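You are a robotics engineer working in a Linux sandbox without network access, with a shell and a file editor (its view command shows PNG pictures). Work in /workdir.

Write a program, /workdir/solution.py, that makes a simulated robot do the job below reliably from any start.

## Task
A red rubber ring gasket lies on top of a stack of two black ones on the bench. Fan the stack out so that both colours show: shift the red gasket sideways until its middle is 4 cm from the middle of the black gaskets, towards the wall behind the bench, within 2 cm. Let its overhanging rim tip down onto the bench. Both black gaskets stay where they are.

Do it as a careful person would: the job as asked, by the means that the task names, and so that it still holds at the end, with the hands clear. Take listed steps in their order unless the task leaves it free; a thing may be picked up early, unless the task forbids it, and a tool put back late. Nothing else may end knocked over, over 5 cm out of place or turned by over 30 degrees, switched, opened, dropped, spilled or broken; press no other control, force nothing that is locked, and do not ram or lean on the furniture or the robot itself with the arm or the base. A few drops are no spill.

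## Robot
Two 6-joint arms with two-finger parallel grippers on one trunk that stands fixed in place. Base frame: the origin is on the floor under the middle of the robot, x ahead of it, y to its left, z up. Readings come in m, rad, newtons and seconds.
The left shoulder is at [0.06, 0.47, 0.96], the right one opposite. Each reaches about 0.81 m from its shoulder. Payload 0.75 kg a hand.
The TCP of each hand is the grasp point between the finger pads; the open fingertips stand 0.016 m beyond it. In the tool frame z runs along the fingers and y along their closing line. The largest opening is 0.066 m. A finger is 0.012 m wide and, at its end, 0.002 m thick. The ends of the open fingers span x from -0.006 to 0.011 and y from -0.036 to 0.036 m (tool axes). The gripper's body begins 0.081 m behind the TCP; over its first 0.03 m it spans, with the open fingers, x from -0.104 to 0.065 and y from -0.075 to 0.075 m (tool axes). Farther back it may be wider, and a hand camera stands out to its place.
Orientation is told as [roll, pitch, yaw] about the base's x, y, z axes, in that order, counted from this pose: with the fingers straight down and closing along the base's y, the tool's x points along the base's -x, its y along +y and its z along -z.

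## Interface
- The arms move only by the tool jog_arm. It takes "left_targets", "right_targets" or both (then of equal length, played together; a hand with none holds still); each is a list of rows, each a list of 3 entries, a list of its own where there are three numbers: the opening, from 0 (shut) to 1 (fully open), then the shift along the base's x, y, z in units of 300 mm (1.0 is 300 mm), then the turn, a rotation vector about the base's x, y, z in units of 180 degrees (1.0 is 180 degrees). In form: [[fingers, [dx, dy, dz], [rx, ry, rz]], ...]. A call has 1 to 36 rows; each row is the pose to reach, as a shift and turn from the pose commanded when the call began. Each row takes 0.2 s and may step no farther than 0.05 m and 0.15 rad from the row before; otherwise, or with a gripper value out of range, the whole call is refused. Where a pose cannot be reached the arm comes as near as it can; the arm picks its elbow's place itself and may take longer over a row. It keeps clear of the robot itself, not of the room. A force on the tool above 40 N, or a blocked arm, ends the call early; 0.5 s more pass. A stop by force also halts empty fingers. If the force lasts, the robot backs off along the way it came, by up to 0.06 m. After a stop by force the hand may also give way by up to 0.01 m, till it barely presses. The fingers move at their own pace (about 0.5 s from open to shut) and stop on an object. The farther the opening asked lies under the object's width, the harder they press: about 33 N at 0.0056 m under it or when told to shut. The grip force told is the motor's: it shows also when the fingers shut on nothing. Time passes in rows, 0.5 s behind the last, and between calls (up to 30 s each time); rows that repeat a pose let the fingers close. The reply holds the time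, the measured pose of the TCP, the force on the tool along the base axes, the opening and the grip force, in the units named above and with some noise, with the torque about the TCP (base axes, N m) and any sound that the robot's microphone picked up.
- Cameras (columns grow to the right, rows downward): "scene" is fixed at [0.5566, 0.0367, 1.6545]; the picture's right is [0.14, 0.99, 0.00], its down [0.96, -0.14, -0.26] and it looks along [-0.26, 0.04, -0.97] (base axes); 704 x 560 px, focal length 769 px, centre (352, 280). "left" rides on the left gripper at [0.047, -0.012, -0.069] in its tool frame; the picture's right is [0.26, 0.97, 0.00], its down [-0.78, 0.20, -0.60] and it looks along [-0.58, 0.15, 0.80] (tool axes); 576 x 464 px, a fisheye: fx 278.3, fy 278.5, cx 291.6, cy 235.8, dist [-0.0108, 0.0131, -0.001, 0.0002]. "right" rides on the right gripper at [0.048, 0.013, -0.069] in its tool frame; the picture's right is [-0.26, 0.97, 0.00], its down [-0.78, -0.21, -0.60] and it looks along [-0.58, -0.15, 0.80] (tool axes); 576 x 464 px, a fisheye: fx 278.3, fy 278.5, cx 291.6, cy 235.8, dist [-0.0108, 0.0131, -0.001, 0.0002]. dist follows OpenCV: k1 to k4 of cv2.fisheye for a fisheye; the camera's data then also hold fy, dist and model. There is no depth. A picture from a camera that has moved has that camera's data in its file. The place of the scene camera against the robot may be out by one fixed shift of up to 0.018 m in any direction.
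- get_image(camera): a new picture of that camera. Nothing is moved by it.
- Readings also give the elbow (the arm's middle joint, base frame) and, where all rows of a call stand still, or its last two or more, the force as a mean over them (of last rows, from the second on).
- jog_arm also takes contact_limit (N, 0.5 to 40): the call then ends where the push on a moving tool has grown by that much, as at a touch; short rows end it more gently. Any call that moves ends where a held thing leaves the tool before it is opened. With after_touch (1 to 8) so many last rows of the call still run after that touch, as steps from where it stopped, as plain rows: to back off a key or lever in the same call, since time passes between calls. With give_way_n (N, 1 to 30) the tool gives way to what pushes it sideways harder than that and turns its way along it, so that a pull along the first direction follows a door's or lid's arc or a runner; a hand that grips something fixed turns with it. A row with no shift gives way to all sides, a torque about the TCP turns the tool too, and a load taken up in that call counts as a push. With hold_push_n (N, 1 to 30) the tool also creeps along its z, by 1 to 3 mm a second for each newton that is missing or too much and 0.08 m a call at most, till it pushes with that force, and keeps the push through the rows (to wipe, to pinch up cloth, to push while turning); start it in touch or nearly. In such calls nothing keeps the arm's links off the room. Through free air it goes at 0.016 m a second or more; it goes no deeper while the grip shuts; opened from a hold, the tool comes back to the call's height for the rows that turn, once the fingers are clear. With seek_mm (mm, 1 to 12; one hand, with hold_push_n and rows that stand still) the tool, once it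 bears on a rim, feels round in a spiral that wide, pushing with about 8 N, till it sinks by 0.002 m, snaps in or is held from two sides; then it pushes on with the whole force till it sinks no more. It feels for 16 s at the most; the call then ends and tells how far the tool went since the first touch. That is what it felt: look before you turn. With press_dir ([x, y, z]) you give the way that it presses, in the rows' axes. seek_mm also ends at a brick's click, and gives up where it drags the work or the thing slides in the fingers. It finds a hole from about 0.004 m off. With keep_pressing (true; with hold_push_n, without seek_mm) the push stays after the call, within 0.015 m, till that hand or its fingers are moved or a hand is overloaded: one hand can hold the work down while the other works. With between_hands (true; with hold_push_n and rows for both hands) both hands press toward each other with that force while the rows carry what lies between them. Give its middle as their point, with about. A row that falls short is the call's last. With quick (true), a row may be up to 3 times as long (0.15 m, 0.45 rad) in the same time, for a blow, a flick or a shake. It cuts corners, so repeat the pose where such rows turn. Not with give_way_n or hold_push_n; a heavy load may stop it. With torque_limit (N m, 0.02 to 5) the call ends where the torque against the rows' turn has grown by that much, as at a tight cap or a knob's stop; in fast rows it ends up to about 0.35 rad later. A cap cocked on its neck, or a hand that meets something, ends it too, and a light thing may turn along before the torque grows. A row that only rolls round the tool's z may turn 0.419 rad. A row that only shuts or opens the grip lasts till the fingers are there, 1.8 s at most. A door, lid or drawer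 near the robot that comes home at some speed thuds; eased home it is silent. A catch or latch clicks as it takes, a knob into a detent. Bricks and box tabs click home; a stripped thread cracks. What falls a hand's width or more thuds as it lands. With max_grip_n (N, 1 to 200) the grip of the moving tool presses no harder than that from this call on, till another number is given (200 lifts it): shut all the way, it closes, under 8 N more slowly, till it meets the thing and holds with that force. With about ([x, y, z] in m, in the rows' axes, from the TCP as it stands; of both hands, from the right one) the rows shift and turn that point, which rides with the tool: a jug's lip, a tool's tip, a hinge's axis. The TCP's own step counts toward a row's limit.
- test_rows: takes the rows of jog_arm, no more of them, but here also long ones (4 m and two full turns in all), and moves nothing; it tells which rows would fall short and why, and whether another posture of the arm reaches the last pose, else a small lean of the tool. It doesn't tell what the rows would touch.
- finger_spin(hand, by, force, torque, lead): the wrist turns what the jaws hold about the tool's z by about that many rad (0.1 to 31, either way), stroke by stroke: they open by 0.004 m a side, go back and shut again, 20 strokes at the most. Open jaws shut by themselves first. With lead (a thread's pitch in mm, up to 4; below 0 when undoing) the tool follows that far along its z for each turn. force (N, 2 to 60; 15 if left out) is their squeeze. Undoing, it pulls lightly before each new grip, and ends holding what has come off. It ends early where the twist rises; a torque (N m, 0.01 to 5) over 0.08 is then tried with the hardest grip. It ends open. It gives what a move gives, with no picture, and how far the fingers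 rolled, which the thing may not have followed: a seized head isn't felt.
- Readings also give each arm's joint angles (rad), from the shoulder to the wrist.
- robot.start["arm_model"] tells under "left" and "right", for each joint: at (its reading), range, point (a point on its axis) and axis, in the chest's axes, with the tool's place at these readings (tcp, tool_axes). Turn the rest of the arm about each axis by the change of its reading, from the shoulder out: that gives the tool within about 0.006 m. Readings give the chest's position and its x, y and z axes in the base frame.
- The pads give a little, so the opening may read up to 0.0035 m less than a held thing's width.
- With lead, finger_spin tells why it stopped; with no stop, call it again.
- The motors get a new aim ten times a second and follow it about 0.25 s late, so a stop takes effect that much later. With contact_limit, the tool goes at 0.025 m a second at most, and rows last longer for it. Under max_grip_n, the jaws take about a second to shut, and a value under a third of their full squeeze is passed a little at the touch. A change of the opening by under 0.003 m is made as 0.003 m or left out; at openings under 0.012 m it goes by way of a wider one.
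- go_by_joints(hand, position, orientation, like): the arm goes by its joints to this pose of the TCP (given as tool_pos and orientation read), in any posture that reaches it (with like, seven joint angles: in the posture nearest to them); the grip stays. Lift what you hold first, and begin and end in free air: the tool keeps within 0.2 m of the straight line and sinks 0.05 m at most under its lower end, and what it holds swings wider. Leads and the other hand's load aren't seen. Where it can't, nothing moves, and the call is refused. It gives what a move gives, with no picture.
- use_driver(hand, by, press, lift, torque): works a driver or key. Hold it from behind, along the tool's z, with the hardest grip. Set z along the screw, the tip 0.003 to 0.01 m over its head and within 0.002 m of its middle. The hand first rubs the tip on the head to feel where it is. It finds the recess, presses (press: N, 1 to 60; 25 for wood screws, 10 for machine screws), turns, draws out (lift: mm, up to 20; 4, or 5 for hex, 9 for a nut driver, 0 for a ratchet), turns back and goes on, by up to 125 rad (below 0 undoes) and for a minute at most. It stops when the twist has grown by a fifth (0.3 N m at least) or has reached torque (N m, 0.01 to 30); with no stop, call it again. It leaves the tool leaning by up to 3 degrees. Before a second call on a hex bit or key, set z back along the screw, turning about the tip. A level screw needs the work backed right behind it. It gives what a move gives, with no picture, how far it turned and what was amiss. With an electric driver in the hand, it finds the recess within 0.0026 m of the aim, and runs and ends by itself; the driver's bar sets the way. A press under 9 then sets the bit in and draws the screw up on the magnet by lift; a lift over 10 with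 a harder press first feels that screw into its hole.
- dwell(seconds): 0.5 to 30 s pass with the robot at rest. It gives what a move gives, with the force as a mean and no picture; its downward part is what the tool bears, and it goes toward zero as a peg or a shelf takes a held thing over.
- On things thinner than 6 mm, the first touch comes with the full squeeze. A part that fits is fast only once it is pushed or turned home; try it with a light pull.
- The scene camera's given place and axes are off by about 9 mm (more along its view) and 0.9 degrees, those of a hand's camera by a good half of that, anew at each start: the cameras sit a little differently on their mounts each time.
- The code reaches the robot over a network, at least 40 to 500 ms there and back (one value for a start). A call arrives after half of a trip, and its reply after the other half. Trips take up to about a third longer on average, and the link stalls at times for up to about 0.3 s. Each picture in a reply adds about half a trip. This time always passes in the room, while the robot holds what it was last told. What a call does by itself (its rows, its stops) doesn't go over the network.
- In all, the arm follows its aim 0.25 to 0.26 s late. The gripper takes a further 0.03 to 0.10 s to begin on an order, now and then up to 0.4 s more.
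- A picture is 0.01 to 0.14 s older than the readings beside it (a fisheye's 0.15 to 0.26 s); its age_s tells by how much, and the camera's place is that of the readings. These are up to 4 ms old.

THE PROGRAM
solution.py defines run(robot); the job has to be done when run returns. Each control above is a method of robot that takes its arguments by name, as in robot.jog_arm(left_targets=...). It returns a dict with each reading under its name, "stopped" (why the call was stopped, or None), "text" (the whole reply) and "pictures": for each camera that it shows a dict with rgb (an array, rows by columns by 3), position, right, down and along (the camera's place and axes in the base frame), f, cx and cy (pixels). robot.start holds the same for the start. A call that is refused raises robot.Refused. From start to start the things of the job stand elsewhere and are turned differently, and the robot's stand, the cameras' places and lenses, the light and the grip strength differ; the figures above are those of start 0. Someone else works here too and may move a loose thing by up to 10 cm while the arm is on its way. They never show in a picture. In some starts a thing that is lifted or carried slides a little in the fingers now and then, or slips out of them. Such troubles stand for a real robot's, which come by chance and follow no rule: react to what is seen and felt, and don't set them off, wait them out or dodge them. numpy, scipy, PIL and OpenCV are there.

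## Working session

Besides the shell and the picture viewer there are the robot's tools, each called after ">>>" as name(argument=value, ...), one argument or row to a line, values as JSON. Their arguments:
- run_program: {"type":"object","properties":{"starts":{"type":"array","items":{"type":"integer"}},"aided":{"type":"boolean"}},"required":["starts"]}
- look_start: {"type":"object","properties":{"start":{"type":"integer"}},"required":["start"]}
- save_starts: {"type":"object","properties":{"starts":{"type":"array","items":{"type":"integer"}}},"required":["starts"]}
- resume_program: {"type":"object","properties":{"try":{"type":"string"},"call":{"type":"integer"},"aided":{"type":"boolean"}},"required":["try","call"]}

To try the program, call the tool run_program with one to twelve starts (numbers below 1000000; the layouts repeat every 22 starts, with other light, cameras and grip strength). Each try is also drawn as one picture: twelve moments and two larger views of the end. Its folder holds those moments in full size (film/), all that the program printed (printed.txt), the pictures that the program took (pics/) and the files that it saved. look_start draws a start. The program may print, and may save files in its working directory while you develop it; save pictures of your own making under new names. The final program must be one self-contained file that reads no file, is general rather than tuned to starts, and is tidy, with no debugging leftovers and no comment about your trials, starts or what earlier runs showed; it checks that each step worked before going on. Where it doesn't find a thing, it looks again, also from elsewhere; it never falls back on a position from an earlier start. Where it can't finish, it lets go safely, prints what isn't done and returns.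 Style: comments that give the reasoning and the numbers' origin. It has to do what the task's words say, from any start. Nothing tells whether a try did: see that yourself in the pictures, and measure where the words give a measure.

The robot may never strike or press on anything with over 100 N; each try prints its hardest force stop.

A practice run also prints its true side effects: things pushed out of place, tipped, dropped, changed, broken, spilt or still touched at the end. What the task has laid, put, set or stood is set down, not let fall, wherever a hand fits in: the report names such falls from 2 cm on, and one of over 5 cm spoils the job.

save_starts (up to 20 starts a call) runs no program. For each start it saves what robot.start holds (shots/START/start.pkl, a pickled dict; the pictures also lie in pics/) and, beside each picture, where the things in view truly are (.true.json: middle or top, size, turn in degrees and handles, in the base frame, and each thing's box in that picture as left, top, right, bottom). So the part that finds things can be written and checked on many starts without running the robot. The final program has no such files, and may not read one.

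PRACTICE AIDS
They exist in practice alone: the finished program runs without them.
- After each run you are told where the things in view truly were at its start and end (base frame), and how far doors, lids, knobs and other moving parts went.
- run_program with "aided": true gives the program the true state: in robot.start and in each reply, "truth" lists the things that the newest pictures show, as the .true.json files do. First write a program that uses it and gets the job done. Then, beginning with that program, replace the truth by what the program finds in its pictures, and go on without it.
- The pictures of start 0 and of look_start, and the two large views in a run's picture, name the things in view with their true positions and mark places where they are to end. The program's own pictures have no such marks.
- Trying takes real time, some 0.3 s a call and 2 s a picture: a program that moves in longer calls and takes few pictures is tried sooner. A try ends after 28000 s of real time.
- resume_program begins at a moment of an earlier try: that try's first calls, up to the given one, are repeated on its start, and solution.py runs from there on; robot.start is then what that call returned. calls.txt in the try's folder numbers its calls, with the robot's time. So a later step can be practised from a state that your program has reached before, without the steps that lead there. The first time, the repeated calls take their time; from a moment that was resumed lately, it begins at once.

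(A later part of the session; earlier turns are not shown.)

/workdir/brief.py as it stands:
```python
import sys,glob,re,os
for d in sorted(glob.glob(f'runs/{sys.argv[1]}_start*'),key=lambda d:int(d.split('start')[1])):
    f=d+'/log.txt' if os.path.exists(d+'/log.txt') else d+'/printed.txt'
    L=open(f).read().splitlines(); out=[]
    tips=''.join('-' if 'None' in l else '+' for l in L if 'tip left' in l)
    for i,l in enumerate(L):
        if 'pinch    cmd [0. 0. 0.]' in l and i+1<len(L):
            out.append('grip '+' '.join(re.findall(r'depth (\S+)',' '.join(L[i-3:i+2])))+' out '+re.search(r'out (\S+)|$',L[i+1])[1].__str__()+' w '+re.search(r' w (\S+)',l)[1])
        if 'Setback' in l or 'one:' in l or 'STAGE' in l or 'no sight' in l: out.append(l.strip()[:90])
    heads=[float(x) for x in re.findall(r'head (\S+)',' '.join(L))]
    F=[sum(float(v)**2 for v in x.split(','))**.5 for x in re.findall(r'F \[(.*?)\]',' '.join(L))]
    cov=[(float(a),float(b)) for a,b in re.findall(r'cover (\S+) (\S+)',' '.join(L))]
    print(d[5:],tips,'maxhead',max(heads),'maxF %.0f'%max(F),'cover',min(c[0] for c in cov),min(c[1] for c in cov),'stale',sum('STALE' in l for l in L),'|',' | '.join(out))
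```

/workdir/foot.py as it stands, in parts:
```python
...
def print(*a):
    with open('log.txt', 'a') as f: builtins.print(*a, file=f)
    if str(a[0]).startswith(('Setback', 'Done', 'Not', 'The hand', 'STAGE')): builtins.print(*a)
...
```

>>> run_program(
  starts=[13,14,15,16,17,18],
)

```text
start 13: the program ran to its end; ended at 141 s after 113 calls; force stops 0; side effects: none; picture: runs/010_start13/film.png
truly, at the start (base frame, m): flange gasket middle [0.46, 0.05, 0.913], turned 90.0 degrees; refrigeration bench top [0.398, -0.01, 0.9], turned -90.0 degrees; filter drier middle [0.402, 0.289, 0.911], turned -100.0 degrees; flange gasket middle [0.46, 0.05, 0.908], turned 90.0 degrees; flange gasket middle [0.46, 0.05, 0.902], turned 90.0 degrees; used pump impeller middle [0.468, -0.21, 0.907], turned 165.0 degrees; refrigerant valve middle [0.66, 0.219, 1.1], turned to -0.0 degrees (shut 0.0, open 90.0); ultrasonic bath timer dial middle [0.593, -0.315, 0.948], turned to -0.0 degrees (shut 0.0, open 120.0); copper drawer middle [0.442, 0.37, 0.723], slid to 0.0 (shut 0.0, open 0.368); vacuum valve middle [0.66, 0.4, 1.122], turned to -0.0 degrees (shut 0.0, open 90.0)
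truly, at the end (base frame, m): flange gasket middle [0.499, 0.05, 0.91], turned 90.0 degrees; refrigeration bench top [0.398, -0.01, 0.9], turned -90.0 degrees; filter drier middle [0.402, 0.289, 0.911], turned -100.0 degrees; used pump impeller middle [0.468, -0.21, 0.907], turned 165.0 degrees; flange gasket middle [0.46, 0.05, 0.908], turned 91.0 degrees; ultrasonic bath timer dial middle [0.593, -0.315, 0.948], turned to -0.0 degrees (shut 0.0, open 120.0); flange gasket middle [0.46, 0.05, 0.902], turned 91.0 degrees; ultrasonic bath start button middle [0.604, -0.38, 0.95], slid to -0.0 (shut 0.0, open 0.003); copper drawer middle [0.442, 0.37, 0.723], slid to 0.0 (shut 0.0, open 0.368); bearings drawer middle [0.443, -0.39, 0.723], slid to 0.0 (shut 0.0, open 0.368)
truly, parts that move: refrigerant valve turns from 0 (shut) to 90 (open) degrees: -0 at the start, -0 to -0 on the way, -0 at the end; ultrasonic bath timer dial turns from 0 (shut) to 120 (open) degrees: -0 at the start, -0 to -0 on the way, -0 at the end; copper drawer slides from 0 (shut) to 368 (open) mm: 0 at the start, 0 to 0 on the way, 0 at the end; vacuum valve turns from 0 (shut) to 90 (open) degrees: -0 at the start, -0 to -0 on the way, -0 at the end; bearings drawer slides from 0 (shut) to 368 (open) mm: 0 at the start, 0 to 0 on the way, 0 at the end; ultrasonic bath start button slides from 0 (shut) to 3 (open) mm: -0 at the start, -0 to -0 on the way, -0 at the end
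STAGE ('drop', 0.006, 2)
STAGE drop at [ 6.6 -3.3  0. ]
Setback: the red gasket slipped out of the fingers.
STAGE drop at [21.7 -2.9  0. ]
Setback: the red gasket slipped out of the fingers.
Done: the red gasket lies 40 mm towards the wall and -2 mm to the left of the black ones, with its rim on the bench.

start 14: the program ran to its end; ended at 157 s after 150 calls; force stops 0; side effects: none; picture: runs/010_start14/film.png
truly, at the start (base frame, m): flange gasket middle [0.46, 0.05, 0.913], turned 90.0 degrees; refrigeration bench top [0.398, -0.01, 0.9], turned -90.0 degrees; filter drier middle [0.402, 0.289, 0.911], turned -100.0 degrees; flange gasket middle [0.46, 0.05, 0.908], turned 90.0 degrees; flange gasket middle [0.46, 0.05, 0.902], turned 90.0 degrees; refrigerant valve middle [0.66, 0.219, 1.1], turned to -0.0 degrees (shut 0.0, open 90.0); used pump impeller middle [0.398, -0.299, 0.907], turned 165.0 degrees; vacuum valve middle [0.66, 0.4, 1.122], turned to -0.0 degrees (shut 0.0, open 90.0); copper drawer middle [0.442, 0.37, 0.723], slid to 0.0 (shut 0.0, open 0.368); ultrasonic bath timer dial middle [0.593, -0.315, 0.948], turned to -0.0 degrees (shut 0.0, open 120.0)
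truly, at the end (base frame, m): flange gasket middle [0.499, 0.051, 0.91], turned 87.0 degrees; refrigeration bench top [0.398, -0.01, 0.9], turned -90.0 degrees; used pump impeller middle [0.398, -0.299, 0.907], turned 165.0 degrees; filter drier middle [0.402, 0.289, 0.911], turned -100.0 degrees; ultrasonic bath timer dial middle [0.593, -0.315, 0.948], turned to -0.0 degrees (shut 0.0, open 120.0); flange gasket middle [0.459, 0.053, 0.908], turned 90.0 degrees; flange gasket middle [0.459, 0.052, 0.902], turned 90.0 degrees; ultrasonic bath start button middle [0.604, -0.38, 0.95], slid to -0.0 (shut 0.0, open 0.003); refrigerant valve middle [0.66, 0.219, 1.1], turned to -0.0 degrees (shut 0.0, open 90.0); vacuum valve middle [0.66, 0.4, 1.122], turned to -0.0 degrees (shut 0.0, open 90.0); bearings drawer middle [0.442, -0.39, 0.723], slid to 0.0 (shut 0.0, open 0.368); copper drawer middle [0.442, 0.37, 0.723], slid to 0.0 (shut 0.0, open 0.368); balance pan middle [0.569, -0.61, 0.993], turned -90.0 degrees; ultrasonic bath lid middle [0.728, -0.3, 1.073], turned -90.0 degrees
truly, parts that move: refrigerant valve turns from 0 (shut) to 90 (open) degrees: -0 at the start, -0 to -0 on the way, -0 at the end; vacuum valve turns from 0 (shut) to 90 (open) degrees: -0 at the start, -0 to -0 on the way, -0 at the end; copper drawer slides from 0 (shut) to 368 (open) mm: 0 at the start, 0 to 0 on the way, 0 at the end; ultrasonic bath timer dial turns from 0 (shut) to 120 (open) degrees: -0 at the start, -0 to -0 on the way, -0 at the end; bearings drawer slides from 0 (shut) to 368 (open) mm: 0 at the start, 0 to 0 on the way, 0 at the end; ultrasonic bath start button slides from 0 (shut) to 3 (open) mm: -0 at the start, -0 to -0 on the way, -0 at the end; driers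 drawer slides from 0 (shut) to 368 (open) mm: 0 at the start, 0 to 0 on the way, 0 at the end
STAGE ('red', (-0.01, 0.04, 0))
Done: the red gasket lies -10 mm towards the wall and 41 mm to the left of the black ones, with its rim on the bench.
STAGE done (-0.01, 0.04, 0)
Setback: the red gasket has been moved.
Done: the red gasket lies 46 mm towards the wall and -8 mm to the left of the black ones, with its rim on the bench.

start 15: the program ran to its end; ended at 194 s after 160 calls; force stops 0; side effects: none; picture: runs/010_start15/film.png
truly, at the start (base frame, m): flange gasket middle [0.51, 0.1, 0.913], turned 90.0 degrees; refrigeration bench top [0.448, 0.04, 0.9], turned -90.0 degrees; used pump impeller middle [0.448, -0.074, 0.907], turned 165.0 degrees; filter drier middle [0.452, 0.339, 0.911], turned -100.0 degrees; flange gasket middle [0.51, 0.1, 0.908], turned 90.0 degrees; flange gasket middle [0.51, 0.1, 0.902], turned 90.0 degrees; refrigerant valve middle [0.71, 0.269, 1.1], turned to -0.0 degrees (shut 0.0, open 90.0); ultrasonic bath timer dial middle [0.643, -0.265, 0.948], turned to -0.0 degrees (shut 0.0, open 120.0)
truly, at the end (base frame, m): flange gasket middle [0.551, 0.103, 0.91], turned 89.0 degrees; refrigeration bench top [0.448, 0.04, 0.9], turned -90.0 degrees; filter drier middle [0.452, 0.339, 0.911], turned -100.0 degrees; used pump impeller middle [0.448, -0.074, 0.907], turned 165.0 degrees; flange gasket middle [0.51, 0.101, 0.908], turned 90.0 degrees; flange gasket middle [0.51, 0.101, 0.902], turned 90.0 degrees; ultrasonic bath timer dial middle [0.643, -0.265, 0.948], turned to -0.0 degrees (shut 0.0, open 120.0); ultrasonic bath start button middle [0.654, -0.33, 0.95], slid to -0.0 (shut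 0.0, open 0.003); refrigerant valve middle [0.71, 0.269, 1.1], turned to -0.0 degrees (shut 0.0, open 90.0); bearings drawer middle [0.492, -0.34, 0.723], slid to 0.0 (shut 0.0, open 0.368)
truly, parts that move: refrigerant valve turns from 0 (shut) to 90 (open) degrees: -0 at the start, -0 to -0 on the way, -0 at the end; ultrasonic bath timer dial turns from 0 (shut) to 120 (open) degrees: -0 at the start, -0 to -0 on the way, -0 at the end; bearings drawer slides from 0 (shut) to 368 (open) mm: 0 at the start, 0 to 0 on the way, 0 at the end; copper drawer slides from 0 (shut) to 368 (open) mm: 0 at the start, 0 to 0 on the way, 0 at the end; vacuum valve turns from 0 (shut) to 90 (open) degrees: -0 at the start, -0 to -0 on the way, -0 at the end; lab balance tare button slides from 0 (shut) to 2 (open) mm: -0 at the start, -0 to -0 on the way, -0 at the end; ultrasonic bath start button slides from 0 (shut) to 3 (open) mm: -0 at the start, -0 to -0 on the way, -0 at the end
STAGE ('red', (-0.03, -0.085, 0))
Setback: the arm stopped: stopped in row 3 (left hand): the held thing left the tool; the commanded pose is now the measured one.
Done: the red gasket lies -30 mm towards the wall and -94 mm to the left of the black ones, with its rim on the bench.
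STAGE done (-0.03, -0.085, 0)
Done: the red gasket lies 43 mm towards the wall and 1 mm to the left of the black ones, with its rim on the bench.

start 16: the program ran to its end; ended at 70 s after 49 calls; force stops 0; side effects: none; picture: runs/010_start16/film.png
truly, at the start (base frame, m): flange gasket middle [0.46, 0.05, 0.913], turned 90.0 degrees; refrigeration bench top [0.398, -0.01, 0.9], turned -90.0 degrees; flange gasket middle [0.46, 0.05, 0.908], turned 90.0 degrees; flange gasket middle [0.46, 0.05, 0.902], turned 90.0 degrees; filter drier middle [0.402, 0.289, 0.911], turned -100.0 degrees; used pump impeller middle [0.398, -0.381, 0.907], turned 165.0 degrees; ultrasonic bath timer dial middle [0.593, -0.315, 0.948], turned to -0.0 degrees (shut 0.0, open 120.0); ultrasonic bath start button middle [0.604, -0.38, 0.95], slid to -0.0 (shut 0.0, open 0.003); refrigerant valve middle [0.66, 0.219, 1.1], turned to -0.0 degrees (shut 0.0, open 90.0); ultrasonic bath lid middle [0.728, -0.3, 1.073], turned -90.0 degrees; bearings drawer middle [0.442, -0.39, 0.723], slid to 0.0 (shut 0.0, open 0.368)
truly, at the end (base frame, m): flange gasket middle [0.5, 0.047, 0.91], turned 90.0 degrees; refrigeration bench top [0.398, -0.01, 0.9], turned -90.0 degrees; filter drier middle [0.402, 0.289, 0.911], turned -100.0 degrees; used pump impeller middle [0.398, -0.381, 0.907], turned 165.0 degrees; ultrasonic bath timer dial middle [0.593, -0.315, 0.948], turned to -0.0 degrees (shut 0.0, open 120.0); flange gasket middle [0.46, 0.05, 0.907], turned 90.0 degrees; flange gasket middle [0.46, 0.05, 0.902], turned 90.0 degrees; ultrasonic bath start button middle [0.604, -0.38, 0.95], slid to -0.0 (shut 0.0, open 0.003); copper drawer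 middle [0.442, 0.37, 0.723], slid to 0.0 (shut 0.0, open 0.368); bearings drawer middle [0.442, -0.39, 0.723], slid to 0.0 (shut 0.0, open 0.368); ultrasonic bath lid middle [0.728, -0.3, 1.073], turned -90.0 degrees
truly, parts that move: ultrasonic bath timer dial turns from 0 (shut) to 120 (open) degrees: -0 at the start, -0 to -0 on the way, -0 at the end; ultrasonic bath start button slides from 0 (shut) to 3 (open) mm: -0 at the start, -0 to -0 on the way, -0 at the end; refrigerant valve turns from 0 (shut) to 90 (open) degrees: -0 at the start, -0 to -0 on the way, -0 at the end; bearings drawer slides from 0 (shut) to 368 (open) mm: 0 at the start, 0 to 0 on the way, 0 at the end; copper drawer slides from 0 (shut) to 368 (open) mm: 0 at the start, 0 to 0 on the way, 0 at the end; vacuum valve turns from 0 (shut) to 90 (open) degrees: -0 at the start, -0 to -0 on the way, -0 at the end
STAGE ('place', (-0.07, 0.07, 0))
STAGE wrong place [-0.1  0.1  0. ]
Done: the red gasket lies 41 mm towards the wall and -1 mm to the left of the black ones, with its rim on the bench.

start 17: the program ran to its end; ended at 70 s after 59 calls; force stops 0; side effects: none; picture: runs/010_start17/film.png
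truly, at the start (base frame, m): flange gasket middle [0.46, 0.05, 0.913], turned 90.0 degrees; refrigeration bench top [0.398, -0.01, 0.9], turned -90.0 degrees; flange gasket middle [0.46, 0.05, 0.908], turned 90.0 degrees; flange gasket middle [0.46, 0.05, 0.902], turned 90.0 degrees; used pump impeller middle [0.398, -0.336, 0.907], turned 165.0 degrees; filter drier middle [0.402, 0.289, 0.911], turned -100.0 degrees; ultrasonic bath timer dial middle [0.593, -0.315, 0.948], turned to -0.0 degrees (shut 0.0, open 120.0); ultrasonic bath start button middle [0.604, -0.38, 0.95], slid to -0.0 (shut 0.0, open 0.003); refrigerant valve middle [0.66, 0.219, 1.1], turned to -0.0 degrees (shut 0.0, open 90.0); ultrasonic bath lid middle [0.728, -0.3, 1.073], turned -90.0 degrees; bearings drawer middle [0.442, -0.39, 0.723], slid to 0.0 (shut 0.0, open 0.368)
truly, at the end (base frame, m): flange gasket middle [0.5, 0.052, 0.91], turned 88.0 degrees; refrigeration bench top [0.398, -0.01, 0.9], turned -90.0 degrees; used pump impeller middle [0.398, -0.336, 0.907], turned 165.0 degrees; filter drier middle [0.402, 0.289, 0.911], turned -100.0 degrees; ultrasonic bath timer dial middle [0.593, -0.315, 0.948], turned to -0.0 degrees (shut 0.0, open 120.0); flange gasket middle [0.46, 0.05, 0.908], turned 90.0 degrees; flange gasket middle [0.46, 0.05, 0.902], turned 90.0 degrees; ultrasonic bath start button middle [0.604, -0.38, 0.95], slid to -0.0 (shut 0.0, open 0.003); refrigerant valve middle [0.66, 0.219, 1.1], turned to -0.0 degrees (shut 0.0, open 90.0); bearings drawer middle [0.442, -0.39, 0.723], slid to 0.0 (shut 0.0, open 0.368); copper drawer middle [0.442, 0.37, 0.723], slid to 0.0 (shut 0.0, open 0.368); lab balance tare button middle [0.449, -0.67, 0.961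], slid to -0.0 (shut 0.0, open 0.002); balance pan middle [0.569, -0.61, 0.993], turned -90.0 degrees
truly, parts that move: ultrasonic bath timer dial turns from 0 (shut) to 120 (open) degrees: -0 at the start, -0 to -0 on the way, -0 at the end; ultrasonic bath start button slides from 0 (shut) to 3 (open) mm: -0 at the start, -0 to -0 on the way, -0 at the end; refrigerant valve turns from 0 (shut) to 90 (open) degrees: -0 at the start, -0 to -0 on the way, -0 at the end; bearings drawer slides from 0 (shut) to 368 (open) mm: 0 at the start, 0 to 0 on the way, 0 at the end; vacuum valve turns from 0 (shut) to 90 (open) degrees: -0 at the start, -0 to -0 on the way, -0 at the end; copper drawer slides from 0 (shut) to 368 (open) mm: 0 at the start, 0 to 0 on the way, 0 at the end; lab balance tare button slides from 0 (shut) to 2 (open) mm: -0 at the start, -0 to -0 on the way, -0 at the end
STAGE ('blind',)
Done: the red gasket lies 41 mm towards the wall and -2 mm to the left of the black ones, with its rim on the bench.

start 18: the program ran to its end; ended at 78 s after 68 calls; force stops 0; side effects: none; picture: runs/010_start18/film.png
truly, at the start (base frame, m): flange gasket middle [0.46, 0.05, 0.913], turned 90.0 degrees; refrigeration bench top [0.398, -0.01, 0.9], turned -90.0 degrees; filter drier middle [0.402, 0.289, 0.911], turned -100.0 degrees; flange gasket middle [0.46, 0.05, 0.908], turned 90.0 degrees; flange gasket middle [0.46, 0.05, 0.902], turned 90.0 degrees; used pump impeller middle [0.52, -0.21, 0.907], turned 165.0 degrees; ultrasonic bath timer dial middle [0.593, -0.315, 0.948], turned to -0.0 degrees (shut 0.0, open 120.0); refrigerant valve middle [0.66, 0.219, 1.1], turned to -0.0 degrees (shut 0.0, open 90.0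); copper drawer middle [0.442, 0.37, 0.723], slid to 0.0 (shut 0.0, open 0.368); vacuum valve middle [0.66, 0.4, 1.122], turned to -0.0 degrees (shut 0.0, open 90.0); ultrasonic bath lid middle [0.728, -0.3, 1.073], turned -90.0 degrees; bearings drawer middle [0.442, -0.39, 0.723], slid to 0.0 (shut 0.0, open 0.368)
truly, at the end (base frame, m): flange gasket middle [0.501, 0.049, 0.91], turned 90.0 degrees; refrigeration bench top [0.398, -0.01, 0.9], turned -90.0 degrees; filter drier middle [0.402, 0.289, 0.911], turned -100.0 degrees; used pump impeller middle [0.52, -0.21, 0.907], turned 165.0 degrees; flange gasket middle [0.46, 0.05, 0.908], turned 90.0 degrees; flange gasket middle [0.46, 0.05, 0.902], turned 90.0 degrees; ultrasonic bath timer dial middle [0.593, -0.315, 0.948], turned to -0.0 degrees (shut 0.0, open 120.0); ultrasonic bath start button middle [0.604, -0.38, 0.95], slid to -0.0 (shut 0.0, open 0.003); refrigerant valve middle [0.66, 0.219, 1.1], turned to -0.0 degrees (shut 0.0, open 90.0); copper drawer middle [0.442, 0.37, 0.723], slid to 0.0 (shut 0.0, open 0.368); ultrasonic bath lid middle [0.728, -0.3, 1.073], turned -90.0 degrees
truly, parts that move: ultrasonic bath timer dial turns from 0 (shut) to 120 (open) degrees: -0 at the start, -0 to -0 on the way, -0 at the end; refrigerant valve turns from 0 (shut) to 90 (open) degrees: -0 at the start, -0 to -0 on the way, -0 at the end; copper drawer slides from 0 (shut) to 368 (open) mm: 0 at the start, 0 to 0 on the way, 0 at the end; vacuum valve turns from 0 (shut) to 90 (open) degrees: -0 at the start, -0 to -0 on the way, -0 at the end; bearings drawer slides from 0 (shut) to 368 (open) mm: 0 at the start, 0 to 0 on the way, 0 at the end; ultrasonic bath start button slides from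 0 (shut) to 3 (open) mm: -0 at the start, -0 to -0 on the way, -0 at the end
STAGE ('place', (0.0, -0.1, 0))
STAGE wrong place [ 0.  -0.1  0. ]
Setback: the gaskets went out of sight.
Done: the red gasket lies 41 mm towards the wall and -1 mm to the left of the black ones, with its rim on the bench.
```

```bash
cd /workdir && python brief.py 010; echo; awk '/STAGE done/{p=1} p' runs/010_start14/log.txt | cut -c1-175 | awk 'NR<=28'; echo ...; tail -14 runs/010_start14/log.txt | cut -c1-175; echo == 18;  awk '/Setback/{exit} 1' runs/010_start18/log.txt | cut -c1-175 | tail -14; echo == 15; grep -B6 -A8 Setback runs/010_start15/log.txt | cut -c1-175
```

```text
010_start13 +--+++- maxhead 10.6 maxF 22 cover 0.68 0.35 stale 0 | STAGE ('drop', 0.006, 2) | grip 1.70 2.86 3.09 out -1.0 w 0.0141 | STAGE drop at [ 6.6 -3.3  0. ] | Setback: the red gasket slipped out of the fingers. | grip 2.80 3.56 3.63 out -1.6 w 0.0143 | STAGE drop at [21.7 -2.9  0. ] | Setback: the red gasket slipped out of the fingers. | grip 1.51 2.90 3.38 out -1.4 w 0.0143 | Done: the red gasket lies 40 mm towards the wall and -2 mm to the left of the black ones, 
010_start14 ++-+++- maxhead 14.0 maxF 25 cover 0.64 0.26 stale 0 | STAGE ('red', (-0.01, 0.04, 0)) | grip 1.85 2.51 2.95 out -0.3 w 0.0141 | Done: the red gasket lies -10 mm towards the wall and 41 mm to the left of the black ones, | STAGE done (-0.01, 0.04, 0) | Setback: the red gasket has been moved. | grip 1.22 1.99 3.02 out 0.6 w 0.0141 | Done: the red gasket lies 46 mm towards the wall and -8 mm to the left of the black ones, 
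010_start15 +-+-+----+- maxhead 7.8 maxF 27 cover 0.65 0.31 stale 0 | STAGE ('red', (-0.03, -0.085, 0)) | grip 2.10 2.89 3.10 out -1.3 w 0.014 | Setback: the arm stopped: stopped in row 3 (left hand): the held thing left the tool; the  | Done: the red gasket lies -30 mm towards the wall and -94 mm to the left of the black ones | STAGE done (-0.03, -0.085, 0) | grip 1.09 1.87 2.98 out -3.2 w 0.0141 | Done: the red gasket lies 43 mm towards the wall and 1 mm to the left of the black ones, w
010_start16 +++ maxhead 10.8 maxF 24 cover 0.72 0.22 stale 0 | STAGE ('place', (-0.07, 0.07, 0)) | STAGE wrong place [-0.1  0.1  0. ] | grip 1.52 2.55 2.78 out -3.3 w 0.0143 | Done: the red gasket lies 41 mm towards the wall and -1 mm to the left of the black ones, 
010_start17 ++- maxhead 8.4 maxF 26 cover 0.79 0.36 stale 0 | STAGE ('blind',) | grip 1.26 2.00 2.42 out -2.1 w 0.0139 | Done: the red gasket lies 41 mm towards the wall and -2 mm to the left of the black ones, 
010_start18 -+++ maxhead 9.3 maxF 25 cover 0.75 0.24 stale 0 | STAGE ('place', (0.0, -0.1, 0)) | STAGE wrong place [ 0.  -0.1  0. ] | no sight | no sight | no sight | Setback: the gaskets went out of sight. | grip 2.19 2.88 2.89 out -2.2 w 0.0143 | Done: the red gasket lies 41 mm towards the wall and -1 mm to the left of the black ones, 

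STAGE done (-0.01, 0.04, 0)
        tip left [2.27, -14.58, 96.65] lean 0 level [0. 0. 0.]
        tip right [-1.15, -15.52, 103.19] lean 0 level [0. 0. 0.]
 72.0 r park     cmd [ 0.9  1.6 -1.9] got [0.2 1.  0.1] F [-3.8, -3.8, -5.4] w 0.0659 0.0  
 75.1 l survey   cmd [  95.9 -131.5 -132.7] got [  91.6 -125.8 -126.1] F [-0.2, -0.1, 6.3] w 0.0659 0.1  
        tip left [2.27, -14.65, 96.73] lean 25 level [0. 0. 0.]
        depth -68.20 out -92.0 across -42.3 off [-12.9  43.7] head -4.8 below 4.4 n [-0.9 11.6] black [465.   52.3 902.3] cover 1.00 0.40 
 77.8 l pinch    cmd [ 93.9 -36.5 -26. ] got [ 91.4 -35.9 -32.8] F [-11.8, 8.9, -1.4] w 0.03 0.0  
        depth -28.93 out 10.2 across -56.2 off [18.5 89.5] head -10.1 below -0.1 n [ 1.9 -0.6] black [463.8  54.2 908.4] cover 1.00 0.90 
Setback: the red gasket has been moved.
 80.1 l let_go   cmd [ 0.  0. 60.] got [ 1.4 -1.  39.3] F [-0.4, 1.2, -9.4] w 0.03 0.0  
 82.2 l survey   cmd [-96.9  37.9   3.6] got [-95.1  37.1  16.9] F [13.2, -10.8, 3.3] w 0.0659 0.1  
        tip left [2.17, -14.67, 96.93] lean 26 level [0. 0. 0.]
        depth -86.51 out -79.8 across -97.4 off [16.9 91.1] head -8.2 below 1.8 n [ 1.6 -1. ] black [464.1  53.1 902.1] cover 0.97 1.00 
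        depth -86.51 out -82.7 across -98.0 off [19.4 88.8] head -10.5 below -0.5 n [ 0. -0.] black [465.8  52.9 911.3] cover 0.97 1.00 
 85.6 l pinch    cmd [127.2   9.7 -52.1] got [123.3  11.  -44.6] F [-16.1, 8.4, -4.1] w 0.03 0.0  
        depth -40.54 out -4.1 across -1.3 off [19.7 87.7] head -12.0 below -2.0 n [0.3 0.7] black [464.5  53.  914.1] cover 0.97 0.97 
 87.6 l pinch    cmd [  3.1  -1.3 -21.1] got [  4.6  -2.6 -15.9] F [2.4, -2.4, 6.5] w 0.03 0.1  
        depth -24.98 out 1.4 across 0.0 off [19.6 87.7] head -12.1 below -2.1 n [0.1 0.8] black [464.8  53.7 913.7] cover 0.96 0.71 
 89.5 l pinch    cmd [ -0.  -0. -12.] got [  1.4   0.2 -12.5] F [2.8, -1.9, 6.7] w 0.03 0.1  
        depth -12.33 out 2.5 across 0.7 off [19.5 87.4] head -12.1 below -2.1 n [0.1 0.8] black [464.9  54.3 913.9] cover 0.88 0.65 
 91.3 l pinch    cmd [-0.5 -0.5 -8.9] got [-0.4  0.3 -8.4] F [3.4, -2.9, 6.3] w 0.03 0.0  
        depth -3.86 out 2.3 across 0.7 off [19.3 86.7] head -12.4 below -2.4 n [0.1 0.9] black [465.1  55.  914.3] cover 0.82 0.53 
 93.0 l pinch    cmd [-0.5 -0.5 -3.4] got [ 0.2 -0.6 -2.9] F [4.8, -1.2, 7.0] w 0.03 0.1  
        depth -1.06 out 2.7 across 0.6 off [19.4 86.8] head -12.2 below -2.2 n [0.1 0.8] black [464.8  54.9 914.1] cover 0.74 0.51 
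 95.1 l pinch    cmd [-0.4 -0.4 -1.5] got [ 0.1 -0.1 -1.1] F [3.3, -1.7, 6.8] w 0.03 0.0  
        depth 0.11 out 2.8 across 0.3 off [19.4 86.9] head -12.2 below -2.2 n [0.1 0.8] black [465.   54.9 914.1] cover 0.71 0.50 
 97.0 l pinch    cmd [-0.2 -0.2 -0.8] got [-0.2 -0.2 -1. ] F [3.1, -1.1, 7.4] w 0.03 0.2  
...
        depth 3.11 out 0.9 across -0.4 off [40.1 -0.8] head 2.9 below 2.9 n [-0.1  0.4] black [466.2  54.5 912.5] cover 0.85 0.65 
143.1 l set_down cmd [-0.  -0.  -1.7] got [ 0.7 -0.9  0. ] F [2.2, -0.8, 5.3] w 0.0141 16.6  
        depth 3.08 out 0.9 across -0.4 off [40.9 -1.6] head 2.8 below 2.8 n [-0.2  0.6] black [466.1  54.5 912.8] cover 0.85 0.67 
145.0 l set_down cmd [-0.  -0.  -1.7] got [ 0.3 -0.3 -0.4] F [4.0, -3.4, 6.3] w 0.0141 16.2  
        depth 3.09 out 1.0 across -0.4 off [41.1 -1.9] head 2.3 below 2.3 n [-0.3  0.6] black [466.1  54.7 912.4] cover 0.85 0.65 
146.8 l set_down cmd [-0.  -0.  -1.5] got [ 0.   0.1 -2.7] F [-4.8, 5.2, 3.6] w 0.0141 16.1  
        depth 3.11 out 0.9 across -0.4 off [40.9 -1.9] head -0.2 below -0.2 n [-0.2  0.5] black [466.1  54.5 912.5] cover 0.82 0.65 
149.3 l let_go   cmd [0. 0. 0.] got [ 0.1  0.  -0.1] F [-1.3, -0.9, -0.9] w 0.03 0.1  
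150.9 l let_go   cmd [ 0.  0. 60.] got [-0.6  0.3 35.7] F [-5.0, 5.7, -8.6] w 0.03 0.0  
153.6 l survey   cmd [-124.1  116.9   25.6] got [-121.6  113.9   39.5] F [14.0, -9.1, 2.2] w 0.0659 0.0  
        tip left None lean 24 level [-1.  -1.6  0. ]
        depth -56.62 out -176.3 across -5.1 off [46.1 -8.4] head -14.0 below -4.6 n [11.5 -0.1] black [465.   52.6 911.3] cover 0.81 0.32 
Done: the red gasket lies 46 mm towards the wall and -8 mm to the left of the black ones, with its rim on the bench.
157.1 l park     cmd [-119.4   94.1   95.3] got [-118.8   94.1  100.2] F [-0.4, -0.3, -9.2] w 0.0659 0.1  
== 18
        depth -33.47 out 0.3 across -6.0 off [0.1 0. ] head -0.4 below -0.4 n [-0.2 -0.3] black [457.   44.3 914.6] cover 0.99 0.38 
 14.2 r pinch    cmd [  4.   -4.6 -14.1] got [ 5.2 -1.9 -7.3] F [1.1, 2.6, 5.4] w 0.03 0.1  
        depth -26.41 out 2.4 across -0.9 off [0. 0.] head -0.2 below -0.2 n [-0.2 -0.2] black [456.4  43.9 913.8] cover 1.00 0.40 
 16.1 r pinch    cmd [-1.3 -3.2 -7. ] got [ -1.5  -3.  -11.8] F [3.5, 6.9, 5.2] w 0.03 0.0  
        depth -14.58 out -0.8 across -0.5 off [ 0. -0.] head -0.2 below -0.2 n [-0.1 -0.2] black [456.6  43.8 913.8] cover 1.00 0.46 
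 17.9 r pinch    cmd [  0.4  -0.3 -10.3] got [-0.3 -1.7 -8.2] F [2.9, 4.5, 5.7] w 0.03 0.1  
        depth -6.45 out -2.1 across 0.1 off [ 0. -0.] head -0.2 below -0.2 n [-0.1 -0.2] black [456.6  43.2 913.4] cover 0.97 0.47 
 19.6 r pinch    cmd [-0.1  0.1 -5. ] got [ 0.5 -0.2 -2.1] F [1.6, 2.1, 5.2] w 0.03 0.0  
        depth -4.22 out -2.0 across 0.7 off [ 0. -0.] head -0.2 below -0.2 n [-0.1 -0.2] black [456.6  43.5 914.1] cover 0.96 0.42 
 21.6 r pinch    cmd [-0.5  0.4 -3.6] got [-0.2 -0.2 -4.3] F [-1.2, -1.0, 4.2] w 0.03 0.0  
        depth 0.03 out -2.4 across 0.8 off [0.1 0. ] head -0.3 below -0.3 n [-0.2 -0.2] black [456.8  43.3 914.1] cover 0.86 0.31 
 23.4 r pinch    cmd [-0.6  0.5 -0.8] got [ 0.3  0.  -1.4] F [-1.7, -1.7, 4.5] w 0.03 0.1  
        no sight
        no sight
== 15
        depth 2.94 out -1.3 across -0.6 off [-28.6 -81.9] head 3.7 below 13.7 n [-0.2  0.4] black [516.3  98.3 904.9] cover 0.81 0.99 
 59.0 l shift    cmd [-1.4 -3.1  1.3] got [-1.2 -3.6  1.5] F [-13.9, 15.2, -2.6] w 0.0139 12.6  
        depth 2.94 out -1.3 across -0.6 off [-29.8 -85.5] head 5.0 below 15.0 n [-0.3  0.4] black [516.1  98.4 904.7] cover 0.81 0.99 
 61.1 l set_down cmd [-0. -0. -5.] got [ 1.2 -1.3  0. ] F [0.9, -0.9, 4.7] w 0.0139 13.1  
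        depth 2.96 out -1.3 across -0.6 off [-28.8 -86.8] head 4.6 below 14.6 n [-0.5  0.6] black [516.1  98.5 904.9] cover 0.81 0.97 
 64.0 l set_down cmd [-0. -0. -5.] got [ 0.6  0.2 -5.3] F [0.5, 0.0, -0.3] w 0.0 14.3 stopped in row 3 (left hand): the held thing left the tool; the commanded pose is now the
Setback: the arm stopped: stopped in row 3 (left hand): the held thing left the tool; the commanded pose is now the measured one.
 65.6 l let_go   cmd [0. 0. 0.] got [-0.3  0.7 -0.1] F [-2.2, 3.1, -1.6] w 0.03 0.0  
 67.3 l let_go   cmd [ 0.  0. 60.] got [ 1.6 -1.3 47.9] F [-5.6, 6.1, -8.6] w 0.03 0.1  
 69.7 l survey   cmd [-72.6 113.5  17.9] got [-71.5 111.1  28.2] F [13.4, -12.6, 2.4] w 0.066 0.0  
        tip left None lean 28 level [-1.8  0.1  0. ]
        depth -77.14 out -127.0 across 50.0 off [-31.2 -92.6] head -12.6 below -2.6 n [-0.2 -2.7] black [513.8  96.  905.1] cover 0.68 1.00 
        depth -77.14 out -130.0 across 51.8 off [-29.6 -93.6] head -8.0 below 2.0 n [-0. -0.] black [511.7  90.4 910.4] cover 0.68 1.00 
Done: the red gasket lies -30 mm towards the wall and -94 mm to the left of the black ones, with its rim on the bench.
 74.1 l park     cmd [-148.7  136.    94.8] got [-147.4  137.   101.6] F [-0.2, 0.7, -8.6] w 0.066 0.0  
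```

```bash
cd /workdir && grep -A12 Setback runs/010_start18/log.txt | cut -c1-170 | head -8; head -12 runs/010_start18/log.txt | cut -c1-170; python -c "
import cv2,glob,numpy as np
a=sorted(glob.glob('runs/010_start18/pics/*_right.png'));b=sorted(glob.glob('runs/010_start14/pics/*_left.png'))
print(a)
ims=[cv2.imread(f) for f in [a[1],a[-4],a[-2],b[-1]]]
cv2.imwrite('m0.png',np.vstack([np.hstack(ims[i*2:i*2+2]) for i in range(2)]))
"
```

```text
Setback: the gaskets went out of sight.
 25.6 r let_go   cmd [ 0.  0. 60.] got [-1.  -0.5 29.4] F [0.5, -0.6, -7.8] w 0.03 0.0  
 30.4 r park     cmd [-197.6 -308.5  136.1] got [-192.3 -300.6  167.1] F [6.8, 8.6, 4.5] w 0.066 0.1  
 33.6 l survey   cmd [  93.8 -170.6  -95.1] got [  87.1 -162.8  -94.2] F [-8.3, 8.6, -1.8] w 0.066 0.0  
        tip left [-4.14, -18.16, 84.05] lean 27 level [0. 0. 0.]
 35.6 l survey   cmd [ 57.9 -35.4  35.9] got [ 59.5 -38.1  35. ] F [-14.1, 13.2, -6.8] w 0.066 0.0  
        tip left [-4.15, -18.19, 84.08] lean 25 level [0. 0. 0.]
        depth -108.52 out -33.8 across -31.6 off [-0.3  1.6] head 1.6 below 1.6 n [ 3.7 -0. ] black [445.9  54.5 906.9] cover 1.00 0.28 
STAGE ('place', (0.0, -0.1, 0))
        tip left None lean 1 level [0. 0. 0.]
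        tip right [-3.15, -17.25, 85.65] lean 1 level [0. 0. 0.]
STAGE wrong place [ 0.  -0.1  0. ]
  2.9 l park     cmd [-39.3 128.6  44.7] got [-36.1 125.5  44.1] F [9.3, -9.8, 4.4] w 0.066 0.0  
  6.1 r survey   cmd [ 50.1  -0.5 -68.2] got [ 48.6  -1.2 -76.2] F [11.1, 12.2, 1.3] w 0.066 0.1  
        tip right [-3.12, -17.26, 85.62] lean 23 level [0. 0. 0.]
        no sight
  9.5 r survey   cmd [ 58.2 151.2  76.8] got [ 60.2 145.8  82.6] F [-11.0, -15.3, -4.8] w 0.066 0.0  
        tip right [-3.14, -17.23, 85.71] lean 43 level [0. 0. 0.]
        depth -124.57 out -37.7 across -19.7 off [7.7 7.9] head -13.9 below -13.9 n [ 0.7 -0.9] black [446.6  40.  927.9] cover 0.88 0.24 
        depth -124.57 out -37.1 across -21.9 off [6.6 7.1] head -11.5 below -11.5 n [ 0. -0.] black [449.6  38.4 925.9] cover 0.88 0.24 
['runs/010_start18/pics/000_right.png', 'runs/010_start18/pics/005_right.png', 'runs/010_start18/pics/007_right.png', 'runs/010_start18/pics/010_right.png', 'runs/010_start18/pics/012_right.png', 'runs/010_start18/pics/014_right.png', 'runs/010_start18/pics/017_right.png', 'runs/010_start18/pics/019_right.png', 'runs/010_start18/pics/021_right.png', 'runs/010_start18/pics/024_right.png', 'runs/010_start18/pics/025_right.png']
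```

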